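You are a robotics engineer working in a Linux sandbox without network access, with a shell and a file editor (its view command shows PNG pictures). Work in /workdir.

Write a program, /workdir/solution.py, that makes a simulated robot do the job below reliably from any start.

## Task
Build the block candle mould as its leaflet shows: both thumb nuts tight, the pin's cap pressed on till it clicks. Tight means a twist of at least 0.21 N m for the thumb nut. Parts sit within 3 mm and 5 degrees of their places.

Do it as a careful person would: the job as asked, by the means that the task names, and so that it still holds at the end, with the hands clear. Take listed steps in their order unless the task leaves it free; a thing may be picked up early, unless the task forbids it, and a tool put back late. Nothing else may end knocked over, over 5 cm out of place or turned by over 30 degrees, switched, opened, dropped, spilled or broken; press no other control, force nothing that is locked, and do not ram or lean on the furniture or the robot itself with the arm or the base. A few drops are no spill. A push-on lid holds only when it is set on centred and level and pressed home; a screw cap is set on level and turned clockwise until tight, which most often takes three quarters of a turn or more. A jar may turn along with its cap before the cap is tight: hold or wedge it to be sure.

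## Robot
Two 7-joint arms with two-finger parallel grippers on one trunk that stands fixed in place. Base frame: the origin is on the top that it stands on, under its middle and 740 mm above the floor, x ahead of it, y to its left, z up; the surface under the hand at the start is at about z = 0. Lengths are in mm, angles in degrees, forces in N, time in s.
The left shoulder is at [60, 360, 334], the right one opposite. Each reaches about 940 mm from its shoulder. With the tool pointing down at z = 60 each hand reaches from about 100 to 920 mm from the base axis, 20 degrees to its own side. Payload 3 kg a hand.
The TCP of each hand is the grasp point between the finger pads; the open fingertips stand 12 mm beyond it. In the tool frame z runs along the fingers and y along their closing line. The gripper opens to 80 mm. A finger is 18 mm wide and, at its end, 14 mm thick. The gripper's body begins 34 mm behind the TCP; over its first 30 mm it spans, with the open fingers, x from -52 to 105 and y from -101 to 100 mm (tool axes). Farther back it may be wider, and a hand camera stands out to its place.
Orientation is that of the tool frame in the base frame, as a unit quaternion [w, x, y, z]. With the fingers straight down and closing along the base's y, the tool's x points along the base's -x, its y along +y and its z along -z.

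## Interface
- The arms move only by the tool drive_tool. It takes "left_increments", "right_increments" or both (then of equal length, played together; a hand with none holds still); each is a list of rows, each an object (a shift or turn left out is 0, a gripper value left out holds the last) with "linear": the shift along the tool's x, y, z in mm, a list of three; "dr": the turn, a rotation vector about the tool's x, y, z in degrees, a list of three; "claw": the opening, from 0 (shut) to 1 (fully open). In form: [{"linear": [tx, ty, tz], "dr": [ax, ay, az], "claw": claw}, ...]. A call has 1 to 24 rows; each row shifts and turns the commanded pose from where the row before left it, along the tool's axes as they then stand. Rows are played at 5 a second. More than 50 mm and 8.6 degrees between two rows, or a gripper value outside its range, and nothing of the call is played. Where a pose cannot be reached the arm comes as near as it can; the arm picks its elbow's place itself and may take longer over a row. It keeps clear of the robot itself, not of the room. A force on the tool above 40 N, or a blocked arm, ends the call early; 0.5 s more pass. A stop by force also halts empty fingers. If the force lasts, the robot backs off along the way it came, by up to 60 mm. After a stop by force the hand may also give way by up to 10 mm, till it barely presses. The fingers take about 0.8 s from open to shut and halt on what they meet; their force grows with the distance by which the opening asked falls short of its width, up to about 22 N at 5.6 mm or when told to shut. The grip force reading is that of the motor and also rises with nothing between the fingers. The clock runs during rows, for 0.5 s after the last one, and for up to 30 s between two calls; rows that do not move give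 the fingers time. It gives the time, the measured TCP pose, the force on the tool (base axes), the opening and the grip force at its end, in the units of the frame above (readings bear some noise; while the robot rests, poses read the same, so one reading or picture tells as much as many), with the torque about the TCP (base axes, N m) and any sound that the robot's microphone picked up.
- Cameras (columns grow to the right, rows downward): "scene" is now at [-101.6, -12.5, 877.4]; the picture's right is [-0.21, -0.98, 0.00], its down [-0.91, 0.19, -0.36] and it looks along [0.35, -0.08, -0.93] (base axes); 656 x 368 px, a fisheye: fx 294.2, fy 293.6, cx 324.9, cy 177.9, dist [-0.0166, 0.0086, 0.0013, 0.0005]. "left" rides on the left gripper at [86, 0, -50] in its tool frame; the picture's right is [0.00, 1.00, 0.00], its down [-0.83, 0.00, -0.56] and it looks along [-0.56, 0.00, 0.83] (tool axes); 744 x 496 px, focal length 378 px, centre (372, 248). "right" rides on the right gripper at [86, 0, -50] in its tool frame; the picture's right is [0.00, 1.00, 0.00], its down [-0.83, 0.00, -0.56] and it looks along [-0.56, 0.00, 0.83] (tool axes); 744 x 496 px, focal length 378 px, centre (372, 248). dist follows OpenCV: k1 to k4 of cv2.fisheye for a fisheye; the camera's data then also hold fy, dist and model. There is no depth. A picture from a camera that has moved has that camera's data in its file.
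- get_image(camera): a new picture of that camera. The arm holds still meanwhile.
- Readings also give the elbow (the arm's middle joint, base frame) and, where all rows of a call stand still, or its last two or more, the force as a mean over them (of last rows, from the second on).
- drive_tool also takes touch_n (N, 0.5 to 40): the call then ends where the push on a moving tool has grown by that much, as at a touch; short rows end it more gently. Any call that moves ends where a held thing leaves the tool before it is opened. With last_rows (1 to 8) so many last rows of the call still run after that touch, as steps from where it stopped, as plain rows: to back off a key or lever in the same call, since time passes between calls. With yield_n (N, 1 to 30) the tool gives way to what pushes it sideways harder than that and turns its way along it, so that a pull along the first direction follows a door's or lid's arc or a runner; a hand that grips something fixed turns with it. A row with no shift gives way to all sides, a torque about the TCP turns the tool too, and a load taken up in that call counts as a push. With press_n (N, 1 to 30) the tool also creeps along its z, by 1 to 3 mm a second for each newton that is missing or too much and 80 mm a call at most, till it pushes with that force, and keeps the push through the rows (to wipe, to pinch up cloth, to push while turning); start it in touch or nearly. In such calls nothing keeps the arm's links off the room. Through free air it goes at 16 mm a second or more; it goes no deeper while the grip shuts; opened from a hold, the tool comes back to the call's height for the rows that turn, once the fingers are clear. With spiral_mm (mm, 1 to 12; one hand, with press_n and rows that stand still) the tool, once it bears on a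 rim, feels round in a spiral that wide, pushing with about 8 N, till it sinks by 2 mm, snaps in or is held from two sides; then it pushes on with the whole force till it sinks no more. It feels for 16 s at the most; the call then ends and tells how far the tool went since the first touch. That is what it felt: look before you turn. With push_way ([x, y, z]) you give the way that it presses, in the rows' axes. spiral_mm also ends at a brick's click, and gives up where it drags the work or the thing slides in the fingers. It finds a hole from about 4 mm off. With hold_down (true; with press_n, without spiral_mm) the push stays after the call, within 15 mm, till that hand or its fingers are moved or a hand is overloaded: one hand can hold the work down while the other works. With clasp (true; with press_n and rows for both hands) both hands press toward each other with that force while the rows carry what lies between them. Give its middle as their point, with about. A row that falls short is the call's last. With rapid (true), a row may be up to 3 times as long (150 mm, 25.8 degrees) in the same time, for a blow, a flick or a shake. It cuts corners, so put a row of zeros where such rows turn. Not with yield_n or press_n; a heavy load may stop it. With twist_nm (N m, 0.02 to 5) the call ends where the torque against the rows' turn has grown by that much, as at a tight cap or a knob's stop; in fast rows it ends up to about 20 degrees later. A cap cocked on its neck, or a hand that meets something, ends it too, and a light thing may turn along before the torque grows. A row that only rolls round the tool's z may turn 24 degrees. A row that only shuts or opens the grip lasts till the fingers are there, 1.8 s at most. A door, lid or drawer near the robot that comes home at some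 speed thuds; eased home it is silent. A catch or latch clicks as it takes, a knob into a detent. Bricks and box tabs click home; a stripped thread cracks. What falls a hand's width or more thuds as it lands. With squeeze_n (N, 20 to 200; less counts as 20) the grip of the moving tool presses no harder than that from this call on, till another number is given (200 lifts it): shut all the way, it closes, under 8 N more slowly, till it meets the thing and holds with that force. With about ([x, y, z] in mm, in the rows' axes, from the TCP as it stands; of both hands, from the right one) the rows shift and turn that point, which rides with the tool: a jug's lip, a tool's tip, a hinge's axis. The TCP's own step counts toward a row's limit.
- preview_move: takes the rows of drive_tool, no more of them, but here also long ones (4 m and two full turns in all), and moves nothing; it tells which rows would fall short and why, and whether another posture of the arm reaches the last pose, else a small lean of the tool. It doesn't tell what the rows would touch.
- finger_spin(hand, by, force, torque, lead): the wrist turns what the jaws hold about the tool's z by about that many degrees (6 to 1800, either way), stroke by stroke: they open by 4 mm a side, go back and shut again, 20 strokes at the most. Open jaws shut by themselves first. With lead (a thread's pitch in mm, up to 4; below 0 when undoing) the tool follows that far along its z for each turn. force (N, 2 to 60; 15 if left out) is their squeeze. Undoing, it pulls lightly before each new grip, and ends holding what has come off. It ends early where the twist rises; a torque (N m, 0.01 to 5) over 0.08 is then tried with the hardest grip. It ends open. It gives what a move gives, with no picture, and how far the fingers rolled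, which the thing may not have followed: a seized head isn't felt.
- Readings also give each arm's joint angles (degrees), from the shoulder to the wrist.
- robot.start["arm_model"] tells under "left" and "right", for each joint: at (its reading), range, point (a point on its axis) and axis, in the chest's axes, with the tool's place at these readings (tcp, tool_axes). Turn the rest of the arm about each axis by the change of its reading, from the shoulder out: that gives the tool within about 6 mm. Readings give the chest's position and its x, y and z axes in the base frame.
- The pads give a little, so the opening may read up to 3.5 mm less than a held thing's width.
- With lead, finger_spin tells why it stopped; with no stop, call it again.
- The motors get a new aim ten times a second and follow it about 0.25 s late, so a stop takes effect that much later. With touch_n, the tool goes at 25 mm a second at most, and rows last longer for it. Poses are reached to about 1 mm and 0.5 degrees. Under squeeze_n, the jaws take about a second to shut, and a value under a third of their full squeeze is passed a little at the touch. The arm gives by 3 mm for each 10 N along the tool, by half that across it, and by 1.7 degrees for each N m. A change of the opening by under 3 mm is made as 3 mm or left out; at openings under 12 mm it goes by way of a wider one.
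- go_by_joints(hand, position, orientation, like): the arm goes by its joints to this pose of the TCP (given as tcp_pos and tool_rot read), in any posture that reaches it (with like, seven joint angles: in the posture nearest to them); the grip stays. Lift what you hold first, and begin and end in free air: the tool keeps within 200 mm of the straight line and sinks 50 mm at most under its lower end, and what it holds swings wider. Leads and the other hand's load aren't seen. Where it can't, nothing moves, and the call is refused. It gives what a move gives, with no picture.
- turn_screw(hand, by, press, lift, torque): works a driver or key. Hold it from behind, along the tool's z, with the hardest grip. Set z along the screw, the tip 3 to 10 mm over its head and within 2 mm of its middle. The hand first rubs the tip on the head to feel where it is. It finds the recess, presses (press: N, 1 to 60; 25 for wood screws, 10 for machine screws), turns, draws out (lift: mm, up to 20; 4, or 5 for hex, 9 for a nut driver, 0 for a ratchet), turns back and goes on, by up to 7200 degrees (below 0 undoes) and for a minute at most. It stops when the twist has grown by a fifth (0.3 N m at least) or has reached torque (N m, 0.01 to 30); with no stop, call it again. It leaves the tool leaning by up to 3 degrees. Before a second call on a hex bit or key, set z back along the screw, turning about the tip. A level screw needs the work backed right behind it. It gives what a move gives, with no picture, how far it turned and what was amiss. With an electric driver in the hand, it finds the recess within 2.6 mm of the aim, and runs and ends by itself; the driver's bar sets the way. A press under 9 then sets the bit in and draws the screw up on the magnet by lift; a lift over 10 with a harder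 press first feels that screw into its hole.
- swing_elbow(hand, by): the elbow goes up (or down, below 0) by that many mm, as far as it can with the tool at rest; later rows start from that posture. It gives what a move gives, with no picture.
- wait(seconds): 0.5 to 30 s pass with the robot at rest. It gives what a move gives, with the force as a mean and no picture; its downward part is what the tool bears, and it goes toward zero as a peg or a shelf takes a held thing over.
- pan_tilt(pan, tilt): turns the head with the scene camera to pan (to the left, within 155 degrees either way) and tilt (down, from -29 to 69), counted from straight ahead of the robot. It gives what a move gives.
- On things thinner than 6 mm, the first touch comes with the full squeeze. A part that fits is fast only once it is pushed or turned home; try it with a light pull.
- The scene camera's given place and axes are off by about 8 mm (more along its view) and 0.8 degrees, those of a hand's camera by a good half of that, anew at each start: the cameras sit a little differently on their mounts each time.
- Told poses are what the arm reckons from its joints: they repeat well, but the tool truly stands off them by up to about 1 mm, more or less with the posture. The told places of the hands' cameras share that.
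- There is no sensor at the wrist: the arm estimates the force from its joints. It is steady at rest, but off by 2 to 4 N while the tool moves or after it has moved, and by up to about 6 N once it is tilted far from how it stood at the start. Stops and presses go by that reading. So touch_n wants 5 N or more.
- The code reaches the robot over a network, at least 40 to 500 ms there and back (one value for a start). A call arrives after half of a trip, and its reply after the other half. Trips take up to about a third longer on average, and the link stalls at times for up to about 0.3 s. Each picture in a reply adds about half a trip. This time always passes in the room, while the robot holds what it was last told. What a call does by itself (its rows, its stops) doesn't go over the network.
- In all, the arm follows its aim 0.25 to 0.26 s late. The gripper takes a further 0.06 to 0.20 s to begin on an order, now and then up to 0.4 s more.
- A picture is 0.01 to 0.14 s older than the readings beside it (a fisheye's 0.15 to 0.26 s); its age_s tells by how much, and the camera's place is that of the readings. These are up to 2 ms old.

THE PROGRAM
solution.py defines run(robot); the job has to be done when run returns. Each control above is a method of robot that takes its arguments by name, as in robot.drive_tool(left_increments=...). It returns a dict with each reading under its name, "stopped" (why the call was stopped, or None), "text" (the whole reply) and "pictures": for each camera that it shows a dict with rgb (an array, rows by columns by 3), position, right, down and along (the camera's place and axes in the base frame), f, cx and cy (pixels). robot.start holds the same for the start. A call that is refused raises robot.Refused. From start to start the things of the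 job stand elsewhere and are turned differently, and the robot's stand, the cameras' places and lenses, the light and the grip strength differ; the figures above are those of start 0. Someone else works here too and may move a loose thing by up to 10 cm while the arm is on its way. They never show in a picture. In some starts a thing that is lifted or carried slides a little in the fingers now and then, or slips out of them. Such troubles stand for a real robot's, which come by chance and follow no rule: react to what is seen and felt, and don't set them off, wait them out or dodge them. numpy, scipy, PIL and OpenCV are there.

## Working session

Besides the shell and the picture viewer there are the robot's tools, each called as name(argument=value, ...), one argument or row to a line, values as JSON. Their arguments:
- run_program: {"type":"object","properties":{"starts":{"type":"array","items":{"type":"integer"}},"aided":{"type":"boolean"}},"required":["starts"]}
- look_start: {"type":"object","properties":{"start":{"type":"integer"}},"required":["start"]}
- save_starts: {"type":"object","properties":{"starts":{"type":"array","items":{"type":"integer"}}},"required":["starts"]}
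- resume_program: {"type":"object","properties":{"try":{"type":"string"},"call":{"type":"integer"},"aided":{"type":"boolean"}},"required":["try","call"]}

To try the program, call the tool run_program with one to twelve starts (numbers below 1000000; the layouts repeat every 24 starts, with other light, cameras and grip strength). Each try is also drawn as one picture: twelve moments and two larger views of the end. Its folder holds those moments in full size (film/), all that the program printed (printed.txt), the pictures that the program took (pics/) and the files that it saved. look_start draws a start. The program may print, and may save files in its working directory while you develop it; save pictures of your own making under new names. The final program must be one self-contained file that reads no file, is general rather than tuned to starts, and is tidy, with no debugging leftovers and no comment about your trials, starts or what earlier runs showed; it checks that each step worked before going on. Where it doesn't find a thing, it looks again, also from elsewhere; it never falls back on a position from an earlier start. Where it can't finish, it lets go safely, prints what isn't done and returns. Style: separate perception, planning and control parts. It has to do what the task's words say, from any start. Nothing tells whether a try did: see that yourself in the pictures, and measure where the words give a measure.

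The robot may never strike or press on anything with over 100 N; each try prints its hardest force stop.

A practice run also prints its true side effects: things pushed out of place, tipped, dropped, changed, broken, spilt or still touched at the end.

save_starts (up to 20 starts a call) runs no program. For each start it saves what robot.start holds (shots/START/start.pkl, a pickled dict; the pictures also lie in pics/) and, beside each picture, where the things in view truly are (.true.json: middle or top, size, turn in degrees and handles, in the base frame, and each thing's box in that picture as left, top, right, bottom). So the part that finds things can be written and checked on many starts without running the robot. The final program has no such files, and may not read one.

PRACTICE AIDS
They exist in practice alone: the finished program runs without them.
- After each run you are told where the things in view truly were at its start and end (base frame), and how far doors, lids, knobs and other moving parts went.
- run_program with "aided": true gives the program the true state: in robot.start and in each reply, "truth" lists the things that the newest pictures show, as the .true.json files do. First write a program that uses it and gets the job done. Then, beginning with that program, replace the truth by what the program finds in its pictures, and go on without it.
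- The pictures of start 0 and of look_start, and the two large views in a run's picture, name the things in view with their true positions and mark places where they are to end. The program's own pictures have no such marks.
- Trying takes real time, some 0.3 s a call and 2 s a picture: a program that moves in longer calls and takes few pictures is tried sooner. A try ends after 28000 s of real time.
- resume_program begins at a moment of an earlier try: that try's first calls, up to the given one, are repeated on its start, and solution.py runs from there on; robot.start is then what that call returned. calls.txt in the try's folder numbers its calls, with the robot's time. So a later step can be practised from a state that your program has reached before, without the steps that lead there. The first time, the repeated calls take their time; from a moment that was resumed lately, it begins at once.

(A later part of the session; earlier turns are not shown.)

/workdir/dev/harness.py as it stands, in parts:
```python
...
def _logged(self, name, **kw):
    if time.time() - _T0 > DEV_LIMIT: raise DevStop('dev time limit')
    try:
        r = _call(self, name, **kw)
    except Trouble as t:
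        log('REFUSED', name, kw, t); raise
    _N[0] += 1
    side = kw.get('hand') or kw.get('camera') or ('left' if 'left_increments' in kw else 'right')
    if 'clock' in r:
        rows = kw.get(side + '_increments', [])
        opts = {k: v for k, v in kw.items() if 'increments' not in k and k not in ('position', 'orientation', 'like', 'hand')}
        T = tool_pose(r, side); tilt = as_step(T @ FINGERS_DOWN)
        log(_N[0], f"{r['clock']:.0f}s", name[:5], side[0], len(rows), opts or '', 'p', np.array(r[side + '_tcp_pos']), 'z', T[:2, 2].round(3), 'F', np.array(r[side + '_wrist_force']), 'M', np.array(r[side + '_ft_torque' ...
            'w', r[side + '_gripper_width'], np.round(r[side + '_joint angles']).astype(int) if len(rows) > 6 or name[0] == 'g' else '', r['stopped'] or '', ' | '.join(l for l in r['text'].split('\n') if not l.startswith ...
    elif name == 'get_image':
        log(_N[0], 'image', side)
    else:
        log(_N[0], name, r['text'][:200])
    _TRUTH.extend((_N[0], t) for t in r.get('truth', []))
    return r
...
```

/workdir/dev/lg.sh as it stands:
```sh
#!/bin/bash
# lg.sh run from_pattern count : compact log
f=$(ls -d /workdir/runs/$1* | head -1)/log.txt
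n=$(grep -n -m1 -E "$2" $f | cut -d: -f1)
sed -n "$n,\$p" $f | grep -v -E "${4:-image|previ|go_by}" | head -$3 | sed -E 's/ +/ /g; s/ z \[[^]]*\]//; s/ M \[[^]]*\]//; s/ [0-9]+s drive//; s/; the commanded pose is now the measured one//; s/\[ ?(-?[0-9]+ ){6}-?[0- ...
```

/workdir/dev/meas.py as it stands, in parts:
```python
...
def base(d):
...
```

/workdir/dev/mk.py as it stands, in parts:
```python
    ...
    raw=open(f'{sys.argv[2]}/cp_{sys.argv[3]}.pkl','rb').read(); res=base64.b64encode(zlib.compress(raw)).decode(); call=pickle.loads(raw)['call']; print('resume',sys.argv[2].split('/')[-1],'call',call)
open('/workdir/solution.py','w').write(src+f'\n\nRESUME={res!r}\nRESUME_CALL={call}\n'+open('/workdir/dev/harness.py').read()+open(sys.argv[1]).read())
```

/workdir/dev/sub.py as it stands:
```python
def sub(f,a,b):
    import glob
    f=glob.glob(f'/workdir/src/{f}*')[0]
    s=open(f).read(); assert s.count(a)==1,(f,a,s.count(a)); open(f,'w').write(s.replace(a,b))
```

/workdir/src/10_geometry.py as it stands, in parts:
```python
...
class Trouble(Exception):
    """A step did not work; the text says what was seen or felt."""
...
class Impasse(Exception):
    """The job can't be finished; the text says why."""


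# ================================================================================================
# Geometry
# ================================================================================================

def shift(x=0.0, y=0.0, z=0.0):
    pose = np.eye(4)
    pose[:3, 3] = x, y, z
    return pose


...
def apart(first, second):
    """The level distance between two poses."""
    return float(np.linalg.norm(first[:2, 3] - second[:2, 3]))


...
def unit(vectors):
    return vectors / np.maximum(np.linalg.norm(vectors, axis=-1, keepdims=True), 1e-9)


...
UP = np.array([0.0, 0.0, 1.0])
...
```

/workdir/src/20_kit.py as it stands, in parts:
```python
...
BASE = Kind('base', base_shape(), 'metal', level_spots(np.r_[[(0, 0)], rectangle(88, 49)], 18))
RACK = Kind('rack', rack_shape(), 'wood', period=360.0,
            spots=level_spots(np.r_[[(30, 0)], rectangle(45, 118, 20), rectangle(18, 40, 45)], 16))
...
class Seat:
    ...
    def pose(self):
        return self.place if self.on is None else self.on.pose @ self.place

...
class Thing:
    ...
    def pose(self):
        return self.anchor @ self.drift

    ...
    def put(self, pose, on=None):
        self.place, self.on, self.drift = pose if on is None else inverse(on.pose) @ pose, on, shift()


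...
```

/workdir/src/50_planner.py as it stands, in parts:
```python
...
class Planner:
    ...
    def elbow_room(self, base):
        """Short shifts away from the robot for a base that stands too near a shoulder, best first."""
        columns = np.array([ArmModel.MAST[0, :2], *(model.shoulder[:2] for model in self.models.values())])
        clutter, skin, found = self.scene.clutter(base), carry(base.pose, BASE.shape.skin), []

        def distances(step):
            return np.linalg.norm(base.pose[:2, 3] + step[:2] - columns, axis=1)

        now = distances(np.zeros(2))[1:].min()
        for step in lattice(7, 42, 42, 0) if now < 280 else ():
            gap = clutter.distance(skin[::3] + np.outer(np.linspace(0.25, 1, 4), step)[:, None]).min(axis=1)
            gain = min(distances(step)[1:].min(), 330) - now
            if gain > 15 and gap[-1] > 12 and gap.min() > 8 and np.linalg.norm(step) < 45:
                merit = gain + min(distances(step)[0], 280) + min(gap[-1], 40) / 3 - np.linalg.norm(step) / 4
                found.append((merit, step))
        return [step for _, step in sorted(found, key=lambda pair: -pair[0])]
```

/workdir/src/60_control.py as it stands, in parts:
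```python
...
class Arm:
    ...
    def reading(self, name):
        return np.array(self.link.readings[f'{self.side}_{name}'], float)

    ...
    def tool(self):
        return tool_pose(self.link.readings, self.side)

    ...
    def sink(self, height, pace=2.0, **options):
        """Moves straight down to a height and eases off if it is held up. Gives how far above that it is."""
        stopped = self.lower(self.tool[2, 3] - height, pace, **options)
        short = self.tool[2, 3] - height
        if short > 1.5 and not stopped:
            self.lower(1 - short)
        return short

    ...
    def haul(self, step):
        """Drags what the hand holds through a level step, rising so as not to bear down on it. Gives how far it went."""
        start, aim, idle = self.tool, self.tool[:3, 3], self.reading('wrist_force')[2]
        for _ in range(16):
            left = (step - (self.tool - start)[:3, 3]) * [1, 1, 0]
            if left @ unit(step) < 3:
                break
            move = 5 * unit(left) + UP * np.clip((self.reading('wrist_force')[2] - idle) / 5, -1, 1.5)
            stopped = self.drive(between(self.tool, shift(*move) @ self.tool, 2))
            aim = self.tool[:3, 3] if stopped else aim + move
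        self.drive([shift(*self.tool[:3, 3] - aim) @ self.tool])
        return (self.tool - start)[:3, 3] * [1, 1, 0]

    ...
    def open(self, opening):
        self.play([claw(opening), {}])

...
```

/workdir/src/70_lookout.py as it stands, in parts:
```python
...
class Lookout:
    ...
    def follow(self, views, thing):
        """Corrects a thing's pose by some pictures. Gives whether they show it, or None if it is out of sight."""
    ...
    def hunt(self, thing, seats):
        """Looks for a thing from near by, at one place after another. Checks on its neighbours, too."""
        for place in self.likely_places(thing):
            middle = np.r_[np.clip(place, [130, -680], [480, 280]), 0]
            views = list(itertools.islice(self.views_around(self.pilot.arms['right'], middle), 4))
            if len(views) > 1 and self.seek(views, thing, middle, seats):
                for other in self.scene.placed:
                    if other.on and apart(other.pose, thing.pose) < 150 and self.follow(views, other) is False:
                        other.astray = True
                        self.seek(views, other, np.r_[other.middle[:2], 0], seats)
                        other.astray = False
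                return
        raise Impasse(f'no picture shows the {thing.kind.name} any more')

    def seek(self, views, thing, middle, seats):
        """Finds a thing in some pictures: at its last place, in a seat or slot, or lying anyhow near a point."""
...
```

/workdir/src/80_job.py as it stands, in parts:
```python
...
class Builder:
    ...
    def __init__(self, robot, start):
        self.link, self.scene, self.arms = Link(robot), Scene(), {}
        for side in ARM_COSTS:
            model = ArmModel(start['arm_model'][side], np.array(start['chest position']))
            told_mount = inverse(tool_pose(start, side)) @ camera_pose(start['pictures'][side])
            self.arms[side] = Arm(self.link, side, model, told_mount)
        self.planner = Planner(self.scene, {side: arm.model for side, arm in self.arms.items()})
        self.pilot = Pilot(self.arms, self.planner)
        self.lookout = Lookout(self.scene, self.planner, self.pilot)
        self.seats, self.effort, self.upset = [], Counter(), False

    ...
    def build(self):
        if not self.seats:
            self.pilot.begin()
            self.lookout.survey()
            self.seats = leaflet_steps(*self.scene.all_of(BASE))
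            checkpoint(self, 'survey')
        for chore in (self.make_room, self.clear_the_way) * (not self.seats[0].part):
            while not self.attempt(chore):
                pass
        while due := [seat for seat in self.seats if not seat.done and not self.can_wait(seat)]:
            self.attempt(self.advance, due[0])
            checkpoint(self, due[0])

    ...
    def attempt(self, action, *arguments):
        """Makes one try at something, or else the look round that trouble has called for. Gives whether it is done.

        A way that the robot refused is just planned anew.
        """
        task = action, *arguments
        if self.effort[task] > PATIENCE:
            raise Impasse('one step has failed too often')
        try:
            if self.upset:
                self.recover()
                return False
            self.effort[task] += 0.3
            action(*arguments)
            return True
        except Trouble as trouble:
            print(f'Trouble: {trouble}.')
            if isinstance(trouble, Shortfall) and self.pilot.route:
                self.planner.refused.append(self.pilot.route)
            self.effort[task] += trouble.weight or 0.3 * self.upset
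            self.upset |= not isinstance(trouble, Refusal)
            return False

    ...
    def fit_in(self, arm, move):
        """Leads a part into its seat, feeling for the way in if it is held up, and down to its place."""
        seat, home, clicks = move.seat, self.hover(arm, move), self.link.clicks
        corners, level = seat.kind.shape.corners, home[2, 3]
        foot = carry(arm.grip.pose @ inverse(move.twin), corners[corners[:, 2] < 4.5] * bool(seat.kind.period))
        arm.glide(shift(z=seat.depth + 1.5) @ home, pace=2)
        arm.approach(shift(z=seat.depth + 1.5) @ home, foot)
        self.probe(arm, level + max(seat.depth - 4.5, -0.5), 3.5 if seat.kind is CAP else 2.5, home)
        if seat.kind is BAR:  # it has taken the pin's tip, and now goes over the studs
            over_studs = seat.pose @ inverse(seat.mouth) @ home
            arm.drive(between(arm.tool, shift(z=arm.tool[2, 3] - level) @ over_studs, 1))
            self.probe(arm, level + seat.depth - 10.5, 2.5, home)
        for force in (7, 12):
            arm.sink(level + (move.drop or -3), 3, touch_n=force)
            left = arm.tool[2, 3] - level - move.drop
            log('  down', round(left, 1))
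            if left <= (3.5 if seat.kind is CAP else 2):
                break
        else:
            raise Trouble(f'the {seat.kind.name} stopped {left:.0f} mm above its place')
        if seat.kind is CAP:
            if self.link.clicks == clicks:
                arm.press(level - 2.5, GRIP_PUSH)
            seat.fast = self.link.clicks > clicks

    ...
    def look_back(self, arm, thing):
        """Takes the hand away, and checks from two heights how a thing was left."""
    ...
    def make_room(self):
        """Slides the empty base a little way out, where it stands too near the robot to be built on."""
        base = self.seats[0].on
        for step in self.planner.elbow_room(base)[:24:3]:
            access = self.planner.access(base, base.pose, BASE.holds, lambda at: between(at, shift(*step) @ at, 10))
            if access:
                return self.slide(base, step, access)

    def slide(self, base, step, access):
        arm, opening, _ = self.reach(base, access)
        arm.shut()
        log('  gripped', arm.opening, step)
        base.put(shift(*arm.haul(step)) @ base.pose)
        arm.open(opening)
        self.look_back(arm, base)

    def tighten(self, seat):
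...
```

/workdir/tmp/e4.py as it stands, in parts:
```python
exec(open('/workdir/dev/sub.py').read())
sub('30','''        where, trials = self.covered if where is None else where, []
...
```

View /workdir/tmp/m.png

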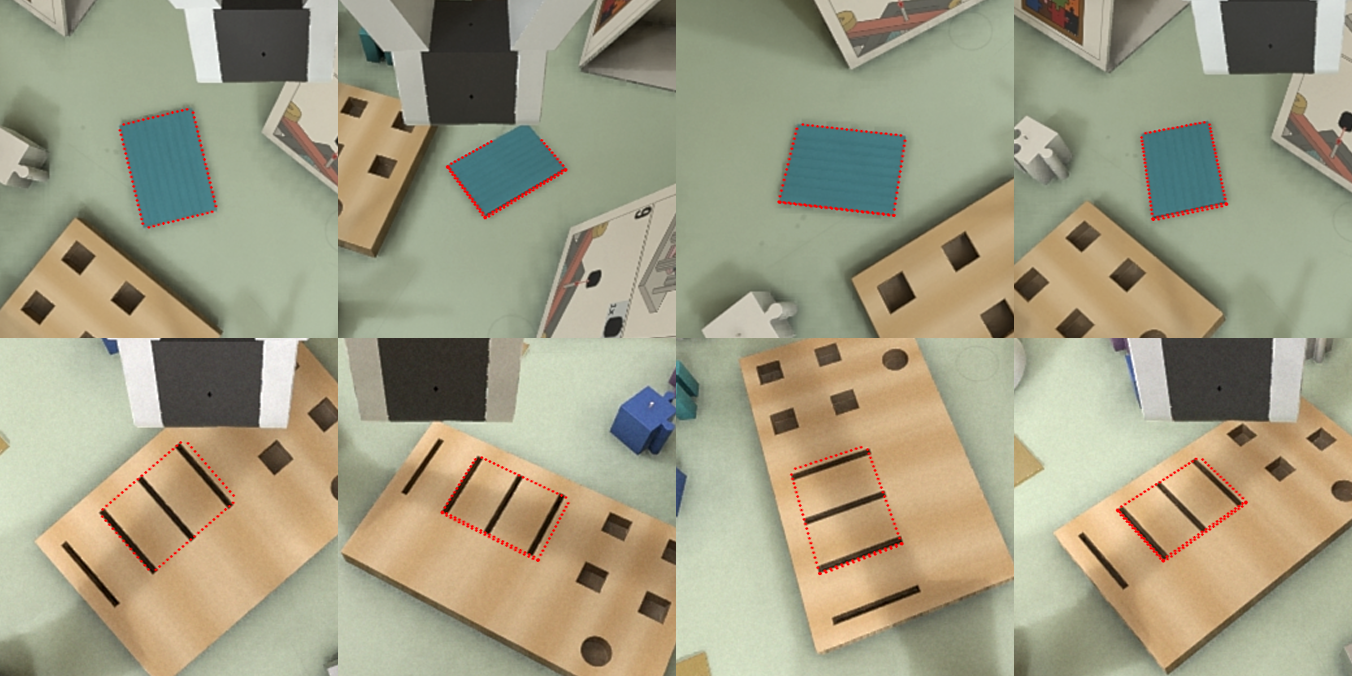

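```bash
cd /workdir && bash dev/lg.sh 040_start22 "MOVE pad" 200 "image|previ|go_by|track" | grep -B6 -A2 "left the tool\|SEEK\|^MOVE" | head -60; echo; grep -h -B3 -A2 "stopped" runs/040_start7/log.txt runs/040_start20/log.txt | grep -v "track\|image\|touch" | sed -E 's/ +/ /g' | cut -c1-220 | grep -B3 -A2 "40 N\|force"
```

```text
MOVE pad right at [15. 0. 20.39] lean 30 drop 0 cost 3.2 to [177.57 -53.02 17. ] base
44 r 2 p [195.7 -67.5 331.9] F [ 0.2 -0.8 -0.4] w 62.0 
46 r 1 p [387.4 9.3 330.2] F [-0.5 -0.2 1. ] w 62.0 
--
 gripped 43.6
55 r 6 p [384.2 9.7 45.7] F [-1.3 1.2 0.4] w 43.6 
56 r 5 p [386.1 10.1 84.8] F [-0.7 -0.8 -0.2] w 43.6 
57 r 14 p [385.4 8.8 330.5] F [-0.7 0.9 -0.9] w 43.6  
60 r 1 p [189.5 -44.4 330.1] F [-0.4 -0.2 -1.5] w 43.6 
 SLID [ 0.93 0.07 -0.08 -0.13 0.25 0.38]
63 r 21 p [189.1 -44.1 127. ] F [0.2 0.2 0.5] w 14.0  stopped in row 18 (right hand): the held thing left the tool heard: thud | stopped in row 18 (ri
## Trouble: the right hand was stopped: stopped in row 18 (right hand): the held thing left the tool.
## The pad is no longer in the fingers.
64 r 12 p [189.6 -44.4 330.1] F [-0.2 0.9 -0.2] w 0.0  
66 r 1 p [ 390.1 -428.4 509.2] F [-1. 0. -0.2] w 0.0 
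69 r 1 p [390.1 -58.3 509.4] F [0.5 0.6 0.8] w 0.0 
73 r 1 p [203.7 -5.8 309.4] F [-0.2 0.1 0.2] w 0.0 
76 r 1 p [246. -97.1 302.1] F [ 1.2 -1. -1.2] w 0.0 
79 r 1 p [111.6 -40.5 302.3] F [ 1.5 0.1 -1. ] w 0.0 
83 r 1 p [244.8 94.6 274.2] F [-2.4 0.3 -0.9] w 0.0 
 SEEK pad [177.6 -53. 16.6 -0.1 -0.4 125.6] 0.89 base [0.0, 0.89]
## The pad is 14 mm from its last place, tilted by 0 degrees.
MOVE pad right at [ -0. -15. 20.11] lean 50 drop 0 cost 4.9 to [180.16 -50.36 15.86] base
85 r 2 p [244.8 94.6 274.2] F [-2.3 0.2 -0.8] w 62.2 
87 r 1 p [189.7 -44.3 330.1] F [-0.9 -0.3 -0.2] w 62.2 
--
94 r 8 {'touch_n': 9} p [190.9 -43.1 38.4] F [-1.5 0.7 0.9] w 62.2  
95 r 2 p [190.9 -43.1 38.4] F [-1.3 0.5 1.1] w 43.6 
 gripped 43.6
96 r 5 p [190.7 -43.3 61.5] F [-2.3 -0.7 -0.4] w 43.6 
97 r 5 p [190.3 -44.3 101.3] F [-2.1 -0.5 0. ] w 43.6 
98 r 13 p [189.3 -44.1 330.3] F [-2. -0.1 -1.8] w 43.6  
MOVE pad right at [ -0.06 -15.3 21.12] lean 48 drop 0 cost 0.1 to [178.14 -52.77 17.46] base
101 r 1 p [190.4 -44. 330.2] F [-2. 0.7 0.2] w 43.6 
104 r 21 p [190.2 -44. 97.8] F [-2.1 0.6 -0.2] w 16.8  stopped in row 21 (right hand): the held thing left the tool stopped in row 21 (right hand): th
## Trouble: the right hand was stopped: stopped in row 21 (right hand): the held thing left the tool.
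## The pad is no longer in the fingers.
105 r 13 p [190.4 -44.1 330.2] F [-1.5 0.4 0. ] w 0.0  
107 r 1 p [ 390.4 -428.5 509.7] F [-0.4 0.2 -0.3] w 0.0 
110 r 1 p [390.2 -58.9 509.1] F [-0.8 0.9 -0.1] w 0.0 
114 r 1 p [204.8 -6. 309.4] F [ 0.4 -0.4 -0.5] w 0.0 
117 r 1 p [246.9 -97.2 302.1] F [-0.2 0.1 -1.1] w 0.0 
120 r 1 p [113. -40.1 302.2] F [-0.5 -0.3 -0.4] w 0.0 
124 r 1 p [246.1 94.4 274. ] F [-0.5 0.3 -0.5] w 0.0 
 SEEK pad [177.7 -52.9 17.1 -0.5 0.1 125.4] 0.92 base [0.0, 0.92]
## The pad is 15 mm from its last place, tilted by 0 degrees.
MOVE pad right at [ -0. -15. 20.11] lean 50 drop 0 cost 4.9 to [179.75 -50.75 17.53] base
126 r 2 p [246.1 94.4 273.9] F [-0.5 0.4 -0.5] w 61.8 
128 r 1 p [190.2 -43.8 330. ] F [-2.8 1.3 -0.4] w 61.8 
--
136 r 2 p [190.7 -43.2 36. ] F [-2. -0.3 4.8] w 43.8 
 gripped 43.8
137 r 6 p [190.9 -43.1 62.2] F [-1.9 -1.5 -1. ] w 43.8 
138 r 5 p [189.4 -43.8 101.8] F [-2. 0.3 -1.1] w 43.8 
139 r 13 p [190.7 -44. 330.3] F [-1.6 0.3 -1. ] w 43.8  
 SLID [ 2.09 -0. -0.13 -0.14 -4.82 0.06]
MOVE pad right at [ 0. -15.81 18.68] lean 49 drop 1 cost 0.1 to [178.14 -52.62 17.58] base
142 r 1 p [190.5 -43.2 330. ] F [-2.1 -0.1 0.6] w 43.8 
145 r 21 p [191.3 -43.7 96.2] F [-1.8 1.7 0.9] w 43.8  
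--

290 596s drive r 4 p [276.2 -81.7 104.4] z [ 0.01 -0.01] F [-0.5 -1.3 2. ] M [-0.06 -0.13 0.23] w 18.0 
 probe short 0.2
 down -0.6
292 599s drive r 2 p [276. -81.9 94.1] z [ 0.01 -0.01] F [-1.1 -2.1 1.7] M [ 0.04 -0.14 0.05] w 25.9 stops so far: 1, the hardest at 40 N
--
329 670s drive l 5 p [ 211.2 -114.7 110.3] z [-0. -0.] F [-1.3 -1.3 0.4] M [0.09 0.05 0.11] w 18.0 stops so far: 1, the hardest at 40 N
330 672s drive l 3 p [ 211.3 -114.9 104.6] z [-0. -0.] F [-0.8 -1.2 0.5] M [0.11 0.12 0.09] w 18.0 stops so far: 1, the hardest at 40 N
 probe short 0.2
 down 0.0
332 676s drive l 2 p [ 211.5 -115. 94.9] z [-0. -0.] F [-1.6 0.2 1.3] M [-0.04 0.07 0.04] w 25.9 stops so far: 1, the hardest at 40 N
--
544 1120s drive r 5 p [258.1 -88.3 153.7] z [-0.06 -0.03] F [-1.7 -2.3 0.3] M [ 0.18 -0.2 0.07] w 17.5 stops so far: 1, the hardest at 40 N
545 1122s drive r 4 p [258.4 -88.2 147.7] z [-0.06 -0.03] F [-2.3 -1.6 1.5] M [ 0.13 -0.27 0.16] w 17.5 stops so far: 1, the hardest at 40 N
 probe short 0.2
 down -0.8
547 1127s drive r 2 p [258.4 -87.8 120.1] z [-0.06 -0.03] F [-1.6 -2.3 1.4] M [ 0.22 -0.08 0.2 ] w 26.5 stops so far: 1, the hardest at 40 N
--
592 1228s drive l 2 p [ 246.4 -138.2 152.6] z [0.03 0.01] F [-2.1 -1.1 0.7] M [ 0.03 -0.03 -0.09] w 17.3 stops so far: 1, the hardest at 40 N
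593 1229s drive l 3 p [ 246.5 -138.3 147.3] z [0.03 0.01] F [-2.8 -0.9 1.6] M [0. 0.03 0. ] w 17.3 stops so far: 1, the hardest at 40 N
 probe short 0.4
 down 1.7
595 1233s drive l 2 p [ 246.3 -138.2 132. ] z [0.03 0.01] F [-1.9 -1. 1.2] M [ 0.07 0.01 -0.09] w 26.3 stops so far: 1, the hardest at 40 N
--
639 1374s drive l 5 p [ 190.6 -165.5 156.2] z [-0.21 -0.02] F [-1.9 -0.3 -0.1] M [-0.1 0.03 0.05] w 26.6 stops so far: 1, the hardest at 40 N
640 1376s drive l 3 p [ 190.6 -165.7 150.2] z [-0.21 -0.02] F [-1.5 0.3 0. ] M [-0.12 0.03 0.11] w 26.6 stops so far: 1, the hardest at 40 N
 probe short -0.1
 down -0.4
642 1378s drive l 2 p [ 190.4 -165.6 147.9] z [-0.21 -0.01] F [-1. -0.4 0.8] M [0.03 0.04 0.03] w 35.3 stops so far: 1, the hardest at 40 N
--
694 1488s drive r 5 p [329.4 -95.7 157.6] z [-0.4 -0.47] F [-1.5 -2.1 0.5] M [-0.09 -0.25 -0.01] w 25.4 stops so far: 1, the hardest at 40 N
695 1489s drive r 3 p [329.4 -95.8 152. ] z [-0.4 -0.47] F [-1.9 -2.7 0.9] M [ 0.21 -0.12 0.06] w 25.4 stops so far: 1, the hardest at 40 N
 probe short 0.1
 down -1.2
697 1492s drive r 2 p [329.3 -95.4 148.6] z [-0.41 -0.47] F [-1.8 -1. 1.4] M [ 0.01 -0.33 0.13] w 35.3 stops so far: 1, the hardest at 40 N
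--
749 1598s drive r 4 p [ 260.6 -129.7 157.5] z [0.04 0.02] F [-2.4 -1.1 1.4] M [-0.16 -0.26 0.16] w 16.9 stops so far: 1, the hardest at 40 N
750 1600s drive r 4 p [ 261. -129.7 151.1] z [0.04 0.02] F [-1.6 -2.3 1.2] M [ 0.16 -0.16 0.01] w 16.9 stops so far: 1, the hardest at 40 N
 probe short -0.2
 down 2.0
752 1603s drive r 1 p [ 261.1 -129.6 149.7] z [0.04 0.02] F [-1.7 -1.5 4.2] M [-0.13 -0.04 -0.02] w 16.9 stops so far: 1, the hardest at 40 N
--
49 79s drive r 3 p [ 337.8 -469.5 32.4] z [-0.14 0.63] F [-19.8 8.5 5.4] M [-0.04 0.08 -0.14] w 53.0 
50 80s drive r 3 p [ 340.6 -471.5 33.3] z [-0.14 0.64] F [-23.3 8.9 8. ] M [-0.05 0.1 -0.13] w 53.0 
51 81s drive r 3 p [ 345.1 -474.9 34.2] z [-0.13 0.64] F [-21.7 10.5 5.6] M [ 0.01 0.06 -0.06] w 53.0 
52 82s drive r 3 p [ 347. -478.6 36.4] z [-0.13 0.64] F [-1.8 0.5 0.3] M [-0.01 -0.02 -0.46] w 25.6 stopped in row 3 (right hand): the force on the tool passed its limit at 40 N (the readings are from after the stop); th
53 83s drive r 1 p [ 347.3 -478.6 36.3] z [-0.13 0.64] F [-1.4 0.3 0.7] M [-0.12 -0.02 -0.49] w 0.0 stops so far: 1, the hardest at 40 N
54 85s drive r 2 p [ 347.3 -478.6 36.3] z [-0.13 0.64] F [-1.2 0.4 0.7] M [-0.12 -0.01 -0.48] w 58.0 stops so far: 1, the hardest at 40 N
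--
79 preview_move every row is in reach
80 133s drive r 23 p [ 240.6 -640.2 70.7] z [0. 0.] F [-1.3 0.1 0.7] M [-0.11 0.03 -0.21] w 25.5 [ 43 57 -79 159 87 55 23] stops so far: 1, the hardest at 40 N
81 134s drive r 5 p [ 240. -640.7 30.9] z [0. 0.] F [-1.3 0.5 0.9] M [-0.19 -0.04 -0.17] w 25.5 stops so far: 1, the hardest at 40 N
83 138s drive r 2 p [ 240.1 -640.8 16.7] z [0. 0.] F [-0.6 0.1 1. ] M [ 0.01 0.01 -0.16] w 35.3 stops so far: 1, the hardest at 40 N
84 139s drive r 4 p [ 239.7 -640.7 31.3] z [0. 0.] F [-0.8 -0.1 -1.5] M [-0.03 -0.02 -0.2 ] w 35.3 stops so far: 1, the hardest at 40 N
--
125 206s drive r 5 p [ 340.8 -448.3 43.4] z [-0.12 0.49] F [-2. 0.1 1. ] M [-0.1 -0.14 -0.34] w 43.3 stops so far: 1, the hardest at 40 N
126 208s drive r 4 p [ 340.8 -448.6 38.2] z [-0.12 0.5 ] F [-3.2 0.4 8.3] M [ 0.08 -0.16 -0.13] w 43.3 stops so far: 1, the hardest at 40 N
 probe short 1.3
 down -0.0
128 210s drive r 2 p [ 341.2 -448.7 37.3] z [-0.12 0.49] F [-1.1 0.1 1.6] M [-0.11 -0.08 -0.31] w 54.3 stops so far: 1, the hardest at 40 N
--
166 270s drive r 5 p [ 336.3 -433.4 144.4] z [-0.21 0.04] F [-1.2 0.4 0.1] M [0.04 0.03 0.05] w 3.2 stops so far: 1, the hardest at 40 N
167 271s drive r 3 p [ 336.2 -433.4 138.9] z [-0.21 0.04] F [-1.5 0.1 1.3] M [-0.08 -0.07 -0.04] w 3.2 stops so far: 1, the hardest at 40 N
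 probe short 0.3
 down 0.8
169 274s drive r 2 p [ 336.1 -433.4 138.8] z [-0.21 0.04] F [-1.3 -0.1 0.4] M [-0.02 -0.04 -0.06] w 13.1 stops so far: 1, the hardest at 40 N
--
186 314s drive r 2 p [ 358.7 -123.6 96.2] z [-0.21 -0.01] F [-0.6 -0.6 0.4] M [-0.01 0.23 -0.06] w 18.1 stops so far: 1, the hardest at 40 N
 gripped 18.1
187 316s drive r 6 p [ 358.3 -123.9 121.6] z [-0.21 -0.01] F [-0.1 0.1 -1.9] M [ 0.02 0.12 -0.12] w 12.7 stops so far: 1, the hardest at 40 N
188 316s drive r 5 p [ 358.5 -123.9 123.5] z [-0.21 -0.01] F [ 0.3 -0.4 -2.2] M [ 0.09 0.16 -0.11] w 0.0 stopped in row 1 (right hand): the held thing left the tool; the commanded pose is now the measured one stops so fa
## Trouble: the right hand was stopped: stopped in row 1 (right hand): the held thing left the tool; the commanded pose is now the measured one.
## The post is no longer in the fingers.
189 318s drive r 5 p [ 357.9 -123.6 161.8] z [-0.2 -0.01] F [-0.9 0.9 -2.9] M [-0.1 -0.01 -0.24] w 0.0 stops so far: 1, the hardest at 40 N
--
238 415s drive r 5 p [ 310.2 -476.1 113.6] z [-0.05 0.2 ] F [-1.8 0.2 0.2] M [ 0.14 -0.03 -0.1 ] w 18.1 stops so far: 1, the hardest at 40 N
239 416s drive r 4 p [ 310.3 -475.9 106.7] z [-0.05 0.2 ] F [-1.6 -0.1 0.5] M [ 0.03 -0.05 -0.16] w 18.1 stops so far: 1, the hardest at 40 N
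 probe short -0.6
 down -0.2
241 419s drive r 2 p [ 309.5 -476.1 97.8] z [-0.05 0.2 ] F [-1.1 1.1 1.8] M [ 0.08 0. -0.16] w 26.0 stops so far: 1, the hardest at 40 N
--
276 472s drive r 4 p [ 380.7 -461.1 112.4] z [0. 0.01] F [-1.7 0.2 1.3] M [ 0.03 -0.04 -0.09] w 18.1 stops so far: 1, the hardest at 40 N
277 473s drive r 4 p [ 380.8 -461.1 106.2] z [0. 0.] F [-1.1 0.4 0.4] M [ 0.06 0.11 -0.14] w 18.1 stops so far: 1, the hardest at 40 N
 probe short -0.2
 down -0.5
279 476s drive r 2 p [ 381. -460.9 96.3] z [0. 0.] F [-1.5 0.3 1.2] M [0.05 0.02 0. ] w 26.0 stops so far: 1, the hardest at 40 N
--
320 547s drive r 5 p [ 362.7 -389.7 113.2] z [-0.2 -0.05] F [ 0.5 0. -0.3] M [ 0.04 0.19 -0.07] w 18.1 stops so far: 1, the hardest at 40 N
321 549s drive r 3 p [ 362.6 -389.7 108.1] z [-0.19 -0.05] F [-0.3 -0.2 -0.5] M [ 0.06 0.07 -0.02] w 18.1 stops so far: 1, the hardest at 40 N
 probe short 0.4
 down 0.5
323 552s drive r 2 p [ 362.9 -389.4 98.7] z [-0.19 -0.05] F [ 0.1 -0.2 0.3] M [-0.13 0.18 -0.15] w 26.0 stops so far: 1, the hardest at 40 N
--
631 1071s drive r 1 p [ 381.6 -422.6 153.7] z [-0.07 -0.01] F [-1. -0.6 0.5] M [0.02 0.07 0.1 ] w 17.3 stops so far: 1, the hardest at 40 N
632 1072s drive r 4 p [ 381.7 -422.7 147.1] z [-0.07 -0.01] F [-1. 0.4 0.6] M [ 0. 0. -0.11] w 17.3 stops so far: 1, the hardest at 40 N
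 probe short -0.1
 down -0.1
634 1076s drive r 2 p [ 381.4 -422.6 130.6] z [-0.07 -0.01] F [0.5 0. 0.1] M [-0.14 0.2 -0.09] w 26.2 stops so far: 1, the hardest at 40 N
--
668 1142s drive r 5 p [ 261.6 -451.2 158.1] z [-0.42 0.06] F [-0.2 1.3 -0.9] M [-0.16 0.07 0.07] w 25.3 stops so far: 1, the hardest at 40 N
669 1144s drive r 3 p [ 261.7 -450.9 152.6] z [-0.42 0.06] F [-0.2 1.4 -1. ] M [-0.3 0.07 -0.02] w 25.3 stops so far: 1, the hardest at 40 N
 probe short 0.1
 down -0.2
671 1146s drive r 2 p [ 262.1 -451. 150.3] z [-0.42 0.06] F [-0.3 1.7 -1. ] M [-0.29 0.07 0.03] w 35.3 stops so far: 1, the hardest at 40 N
--
725 1228s drive r 4 p [ 412.8 -415.4 154.6] z [0.01 0.01] F [-1.2 0.3 0.4] M [ 0.05 -0.03 -0.01] w 25.5 stops so far: 1, the hardest at 40 N
726 1229s drive r 3 p [ 413.2 -415.5 148.7] z [0.01 0.01] F [-1.1 -0.2 0.6] M [ 0.02 0.1 -0.02] w 25.5 stops so far: 1, the hardest at 40 N
 probe short -0.3
 down -0.1
728 1231s drive r 2 p [ 413.1 -415.5 146.8] z [0.01 0.01] F [-0.9 -0.1 0.6] M [ 0.01 0.07 -0.07] w 35.3 stops so far: 1, the hardest at 40 N
--
786 1334s drive r 5 p [ 336.2 -432.7 160.5] z [-0.2 0.04] F [-0.1 -0.4 0.2] M [-0.08 0.06 -0.14] w 16.9 stops so far: 1, the hardest at 40 N
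787 1335s drive r 3 p [ 336.1 -432.8 155.2] z [-0.2 0.04] F [ 0. -0.4 -0.4] M [ 0.03 0.04 -0.17] w 16.9 stops so far: 1, the hardest at 40 N
 probe short 0.2
 down 1.2
789 1337s drive r 1 p [ 336.5 -432.9 152.7] z [-0.2 0.04] F [-0.9 -0.2 3. ] M [-0.04 -0.09 -0.09] w 16.9 stops so far: 1, the hardest at 40 N
```

```bash
cd /workdir && for s in 4 20; do bash dev/lg.sh 040_start$s "ACCESS" 40 "image|previ|go_by|track" | sed -n 5,27p; echo; done
```

```text
39 r 5 p [ 359.9 -418.8 58.9] F [ 2.1 1.4 -0.4] w 58.0 
41 r 9 {'touch_n': 9} p [ 359.1 -418.2 29.5] F [-0.4 0.1 -1.9] w 58.0  
42 r 2 p [ 359.2 -418.1 29.6] F [-0.4 1.3 -1.5] w 53.2 
 gripped 53.2 [42. -7. 0.]
43 r 3 p [ 359.3 -418.2 29.6] F [-12.4 3.7 3.4] w 53.2 
44 r 3 p [ 362.5 -419.1 29.1] F [-16.1 7.2 0.3] w 53.2 
45 r 3 p [ 365.1 -419.5 29.7] F [-19.5 7.4 3.7] w 53.2 
46 r 3 p [ 370.4 -420.6 30.7] F [-19. 5. 2.1] w 53.2 
47 r 3 p [ 375.9 -421.3 31.7] F [-16.6 4. -1.5] w 53.2 
48 r 3 p [ 379.8 -422.2 32.9] F [-22.7 5.6 9.2] w 53.1 
49 r 3 p [ 385.6 -423.2 34.8] F [-22.1 5.2 6.6] w 53.1 
50 r 3 p [ 398.6 -425.4 36.3] F [-0.7 0.1 -1.9] w 6.5 stopped in row 3 (right hand): the held thing left the tool stopped in row 3 (right hand): the h
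51 r 1 p [ 398.5 -425.3 36.2] F [-0.8 0.3 -2.6] w 0.0 
52 r 2 p [ 398.4 -425.3 36.2] F [-0.7 0.3 -2.6] w 57.9 
53 r 5 p [ 399. -425. 59.7] F [1. 1. 1.] w 57.9 
54 r 6 p [ 359. -418. 99.7] F [-0.2 -0.1 -1.7] w 57.9 
56 r 13 p [ 359. -416.1 330.4] F [-0.7 1.6 -2.4] w 57.9  
## Trouble: the base is not seen where it should be.
59 r 1 p [ 392.4 -430.4 509.6] F [-1.5 0.9 -3.4] w 57.9 
62 r 1 p [392.5 -60.8 509.1] F [-0.1 1.5 -0.8] w 57.9 
65 r 1 p [ 403.6 -427.5 309.4] F [ 0.8 1.5 -2.1] w 57.9 
68 r 1 p [ 322.5 -484.9 302.9] F [ 0.5 0.6 -0.8] w 57.9 
72 r 1 p [ 349.3 -343.6 302.6] F [-0.7 1. -0.5] w 57.9 

39 r 5 p [ 314.8 -450.9 59.5] F [-3. -0.4 1.3] w 58.0 
41 r 9 {'touch_n': 9} p [ 316. -450.8 30.2] F [-2. -0.2 1.1] w 58.0  
42 r 2 p [ 315.1 -451.1 29.8] F [-5.3 1.1 2. ] w 53.2 
 gripped 53.2 [ 35. -28. 0.]
43 r 3 p [ 315.2 -451.2 29.7] F [-16.1 5.5 1.4] w 53.2 
44 r 3 p [ 318.5 -453.6 29. ] F [-19.8 6.7 3.4] w 53.2 
45 r 3 p [ 322.4 -456.6 29.1] F [-18.8 5.7 -0.3] w 53.2 
46 r 3 p [ 326. -459.4 29.7] F [-20.8 7.4 2.4] w 53.2 
47 r 3 p [ 328.6 -461.4 30.1] F [-25.4 10. 7.2] w 53.2 
48 r 3 p [ 332.7 -465.3 31.2] F [-22.4 11.9 8.2] w 53.2 
49 r 3 p [ 337.8 -469.5 32.4] F [-19.8 8.5 5.4] w 53.0 
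50 r 3 p [ 340.6 -471.5 33.3] F [-23.3 8.9 8. ] w 53.0 
51 r 3 p [ 345.1 -474.9 34.2] F [-21.7 10.5 5.6] w 53.0 
52 r 3 p [ 347. -478.6 36.4] F [-1.8 0.5 0.3] w 25.6 stopped in row 3 (right hand): the force on the tool passed its limit at 40 N (the readings are f
53 r 1 p [ 347.3 -478.6 36.3] F [-1.4 0.3 0.7] w 0.0 stops so far: 1, the hardest at 40 N
54 r 2 p [ 347.3 -478.6 36.3] F [-1.2 0.4 0.7] w 58.0 stops so far: 1, the hardest at 40 N
55 r 5 p [ 347.4 -478.3 59.2] F [-2.1 0.2 -0.6] w 58.0 stops so far: 1, the hardest at 40 N
56 r 6 p [ 314.4 -450.8 99.3] F [-1.7 -0.4 -0.3] w 58.0 stops so far: 1, the hardest at 40 N
58 r 13 p [ 314.2 -450. 330.5] F [-2.2 -0.3 -1.1] w 58.0  stops so far: 1, the hardest at 40 N
 MOVED base [-1.59 8.34 -0.05 0.02 0. 2.39]
MOVE nut right at [ 0. 0. 15.] lean 0 drop 0 cost 4.9 to [ 240. -640. 0.] None
60 r 2 p [ 314.2 -450. 330.3] F [-2.3 -0.4 -1.1] w 44.1 stops so far: 1, the hardest at 40 N
62 r 1 p [ 470.8 -444.5 330.2] F [-0.9 -0.3 0.4] w 44.1 stops so far: 1, the hardest at 40 N
```

```bash
cd /workdir && python3 - <<'P'
s=open('dev/harness.py').read()
s=s.replace("'truth', 'left joints'","'truth', 'stops so far', 'stopped', 'left joints'")
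open('dev/harness.py','w').write(s)
P
n=$(grep -n -m1 "stops so far" runs/040_start7/log.txt | cut -d: -f1); sed -n "$((n-14)),$((n+4))p" runs/040_start7/log.txt | grep -v "image\|previ" | sed -E 's/ +/ /g; s/ M \[[^]]*\]//; s/stops so far.*//' | cut -c1-190; echo; bash dev/lg.sh 040_start7 "MOVE bar" 400 "image|previ|go_by" | sed 's/stops so far.*//' | awk '/probe short/&&!f{f=1} f' | head -22
```

```text
 track 142 base [279, 281, 283] d [ 0.54 -0.47 -1.19 -0.03 0.01 -0.12] z -1.2 sup 0.82 1347
 track 143 base [279, 281, 283] d [ 0.53 -0.51 -1.21 -0.06 0.02 -0.14] z -1.2 sup 0.82 1347
284 585s drive r 3 p [276.3 -81.7 114.8] z [ 0.01 -0. ] F [-2.4 -3.3 1. ] w 18.0 
 track 144 post [285] d [ 0.2 0.44 0.05 -0.03 -0.05 -0.25] z 26.0 sup 0.75 137
 track 145 post [285] d [ 0.41 0.44 -0.01 -0.03 -0.12 -0.27] z 25.9 sup 0.76 137
 track 146 base [281, 283, 285] d [ 0.55 -0.43 -1.13 -0.03 -0. -0.11] z -1.1 sup 0.8 1234
 track 147 base [281, 283, 285] d [ 0.55 -0.47 -1.16 -0.07 0.01 -0.12] z -1.2 sup 0.81 1234
286 589s drive r 4 p [276.1 -82. 110.3] z [ 0. -0.01] F [-0.1 -1.6 1.3] w 18.0 
287 590s drive r 5 p [275.9 -81.9 110.2] z [ 0. -0.01] F [-1.5 -0.6 1.1] w 18.0 
288 592s drive r 5 p [276.4 -81.4 109.6] z [ 0. -0.01] F [-0.9 -1.5 1.1] w 18.0 
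289 594s drive r 5 p [276.3 -81.5 110.6] z [ 0.01 -0.01] F [-1.5 -1.8 0.8] w 18.0 
290 596s drive r 4 p [276.2 -81.7 104.4] z [ 0.01 -0.01] F [-0.5 -1.3 2. ] w 18.0 
 probe short 0.2
291 598s drive r 5 {'touch_n': 7} p [275.9 -81.9 94.1] z [ 0.01 -0.01] F [-1.3 -2.2 0.6] w 18.0 stopped in row 5 (right hand): the force on the tool passed its limit at 40 N (the readings ar
 down -0.6
292 599s drive r 2 p [276. -81.9 94.1] z [ 0.01 -0.01] F [-1.1 -2.1 1.7] w 25.9 
293 602s drive r 7 p [276. -81.9 126.1] z [ 0.01 -0.01] F [-1.5 -0.8 -0.1] w 25.9 [-20 -30 84 161 54 36 78] 
294 604s drive r 5 p [277.2 -81.5 164.6] z [0. 0.] F [-2.7 -0.8 1.2] w 25.9 

 probe short 0.2
592 l 2 p [ 246.4 -138.2 152.6] F [-2.1 -1.1 0.7] w 17.3 
593 l 3 p [ 246.5 -138.3 147.3] F [-2.8 -0.9 1.6] w 17.3 
 probe short 0.4
594 l 7 {'touch_n': 7} p [ 246.4 -138.3 132.1] F [-1.5 -1. 1. ] w 17.3  stopped in row 7 (left hand): the force on the tool changed by as much as was 
 down 1.7
595 l 2 p [ 246.3 -138.2 132. ] F [-1.9 -1. 1.2] w 26.3 
596 l 8 p [ 246.3 -137.4 172.6] F [-1.9 -0.6 0.5] w 26.3  
597 l 5 p [ 247.1 -136.3 212.3] F [-1.3 0.3 0.1] w 26.3 
599 l 7 p [ 247.8 -135.2 330.2] F [-1.6 0. 1.6] w 26.3  
 track 386 base [600, 598] d [-0.24 -1.21 -0.41 -0.02 0. 0.15] z -0.4 sup 0.82 176
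 track 387 base [600, 598] d [-0.27 -1.03 -0.54 -0.08 0. 0.38] z -0.5 sup 0.85 176
 track 388 bar [600, 598] d [ 0.4 -0.92 0.86 -0. -0.14 0.17] z 117.5 sup 0.93 312
 sits [-0.73 -0.44 0.86 -0. -0.14 0.17]
=== checkpoint 11 call 600
MOVE nut left at [ 0. 0. 15.] lean 0 drop 0 cost 3.2 to [ 190.52 -166.25 131.09] base
601 l 2 p [ 247.7 -135.3 329.9] F [-1.5 0.1 1.5] w 43.2 
603 l 1 p [ 235.4 -363.5 329.8] F [ 0.1 -1.9 0.8] w 43.2 
## Trouble: the left arm would fall short on its way down.
MOVE nut left at [ 0. 0. 15.] lean 0 drop 0 cost 3.8 to [ 190.52 -166.25 131.09] base
605 l 2 p [ 235.4 -363.5 329.8] F [ 0. -2. 0.9] w 43.2 
607 l 1 p [ 235.1 -363.5 329.9] F [-1.2 -0.3 0.7] w 43.2 
```

```bash
cd /workdir && python3 - <<'P'
exec(open('dev/sub.py').read())
sub('80','arm.sink(level + (move.drop or -3), 3, touch_n=force)','arm.sink(level + (move.drop or -3), 3 if move.drop > 5 else 1.5, touch_n=force)')
sub('60','''        """Drags what the hand holds through a level step, rising so as not to bear down on it. Gives how far it went."""
''','''        """Drags what the hand holds through a level step, so as not to bear down on it. Gives how far it went."""
''')
sub('60','''            if left @ unit(step) < 3:
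                break
            move = 5 * unit(left) + UP * np.clip((self.reading('wrist_force')[2] - idle) / 5, -1, 1.5)
''','''            if left @ unit(step) < 3 or self.opening < grip - 3:
                break
            rise = min((self.reading('wrist_force')[2] - idle) / 5, start[2, 3] + 1 - self.tool[2, 3])
            move = 5 * unit(left) + UP * np.clip(rise, -1, 1.5)
''')
sub('60',"start, aim, idle = self.tool, self.tool[:3, 3], self.reading('wrist_force')[2]","start, aim, grip, idle = self.tool, self.tool[:3, 3], self.opening, self.reading('wrist_force')[2]")
sub('50','''        """Short shifts away from the robot for a base that stands too near a shoulder, best first."""''',
'''        """Places a little farther out for a base that stands too near a shoulder, best first."""''')
sub('50','''        return [step for _, step in sorted(found, key=lambda pair: -pair[0])]''',
'''        return [base.pose[:3, 3] + step for _, step in sorted(found, key=lambda pair: -pair[0])][:24:3]''')
sub('80','''        for chore in (self.make_room, self.clear_the_way) * (not self.seats[0].part):
            while not self.attempt(chore):
                pass
''','''        self.roomier = self.planner.elbow_room(self.seats[0].on)
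        for chore in (self.make_room, self.clear_the_way) * (not self.seats[0].part):
            with contextlib.suppress(GivenUp):
                while not self.attempt(chore):
                    pass
''')
sub('80',"raise Impasse('one step has failed too often')","raise GivenUp('one step has failed too often')")
sub('10','''    """The job can't be finished; the text says why."""
''','''    """The job can't be finished; the text says why."""


class GivenUp(Impasse):
    """A step has been tried too often."""
''')
sub('80',"self.seats, self.effort, self.upset = [], Counter(), False","self.seats, self.roomier, self.effort, self.upset = [], [], Counter(), False")
sub('80','''        for step in self.planner.elbow_room(base)[:24:3]:
            access =''','''        for step in (place - base.pose[:3, 3] * [1, 1, 0] for place in self.roomier):
            if np.linalg.norm(step) < 9:
                return
            access =''')
sub('80','''        base.put(shift(*arm.haul(step)) @ base.pose)
        arm.open(opening)
        self.look_back(arm, base)
''','''        goal = shift(*step) @ base.pose
        base.put(shift(*arm.haul(step)) @ base.pose)
        arm.open(opening)
        self.look_back(arm, base)
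        if apart(base.pose, goal) >= 9:
            raise Trouble('the base did not slide all the way')
''')
sub('50',"return [base.pose[:3, 3] + step for","return [base.pose[:3, 3] * [1, 1, 0] + step for")
sub('70','''            if len(views) > 1 and self.seek(views, thing, middle, seats):
''','''            for large in self.scene.placed if len(views) > 1 else ():
                if large.kind in (BASE, RACK) and apart(large.pose, shift(*middle)) < 200:
                    self.follow(views, large)
            if len(views) > 1 and self.seek(views, thing, middle, seats):
''')
P
cat dev/t_hard.py; grep -n elbow_room dev/*.py | cut -c1-200
```

```text
exec(open('/workdir/dev/world.py').read())
def detail(P,r):
    m=P.models[r.side]; way=between(r.gate,r.above,20)+between(r.above,r.lifted,10)+between(r.lifted,r.work,10)
    q=m.follow(r.posture[None],way)[:,0]; g=P.gaps(r.side,q,P.scene.clutter())
    return f'{r.side[0]} cost {r.cost:.1f} gaps {g.min(axis=0).round()} slack {m.slack(q).min().round()} bow {(r.above-r.lifted)[:3,3].round()} tilt {tilt_of(inverse(r.above)@r.lifted):.0f} gate z {r.gate[2,3]:.0f} q {q[-1].round()}'
CASES=((15,PAD,0,(42,-14,0)),(18,NUT,0,0),(18,NUT,1,0),(4,NUT,1,(42,-14,0)),(12,PAD,0,0),(10,PAD,0,0),(21,PAD,0,0),(7,PAD,0,0))
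if sys.argv[0].endswith('t_hard.py'):
  for s,k,i,st in [CASES[int(a)] for a in sys.argv[1:]]:
    S,P=world(s); th=S.all_of(k)[i]; b=S.all_of(BASE)[0]; t=time.time()
    if st: b.put(shift(*st)@b.pose)
    steps=leaflet_steps(b); seats=[x for x in steps if x.kind is k]
    m=P.relay(th,seats,None,steps[:steps.index(seats[0])])
    print(s,k.name,th.pose[:2,3].round(),m and (round(m.cost,1),-pitch_of(m.hold),detail(P,m.fetch)),round(time.time()-t),flush=True)
dev/m_slide.py:5:    b.planner.elbow_room = lambda base: np.array([35., 5, 0])
dev/t_plan.py:9:    step=next((x for x in P.elbow_room(base) if np.linalg.norm(x)<LIM and acc(P,base,base.pose,BASE.holds,lambda w:between(w,shift(*x)@w,10))!="NONE"),None)
```

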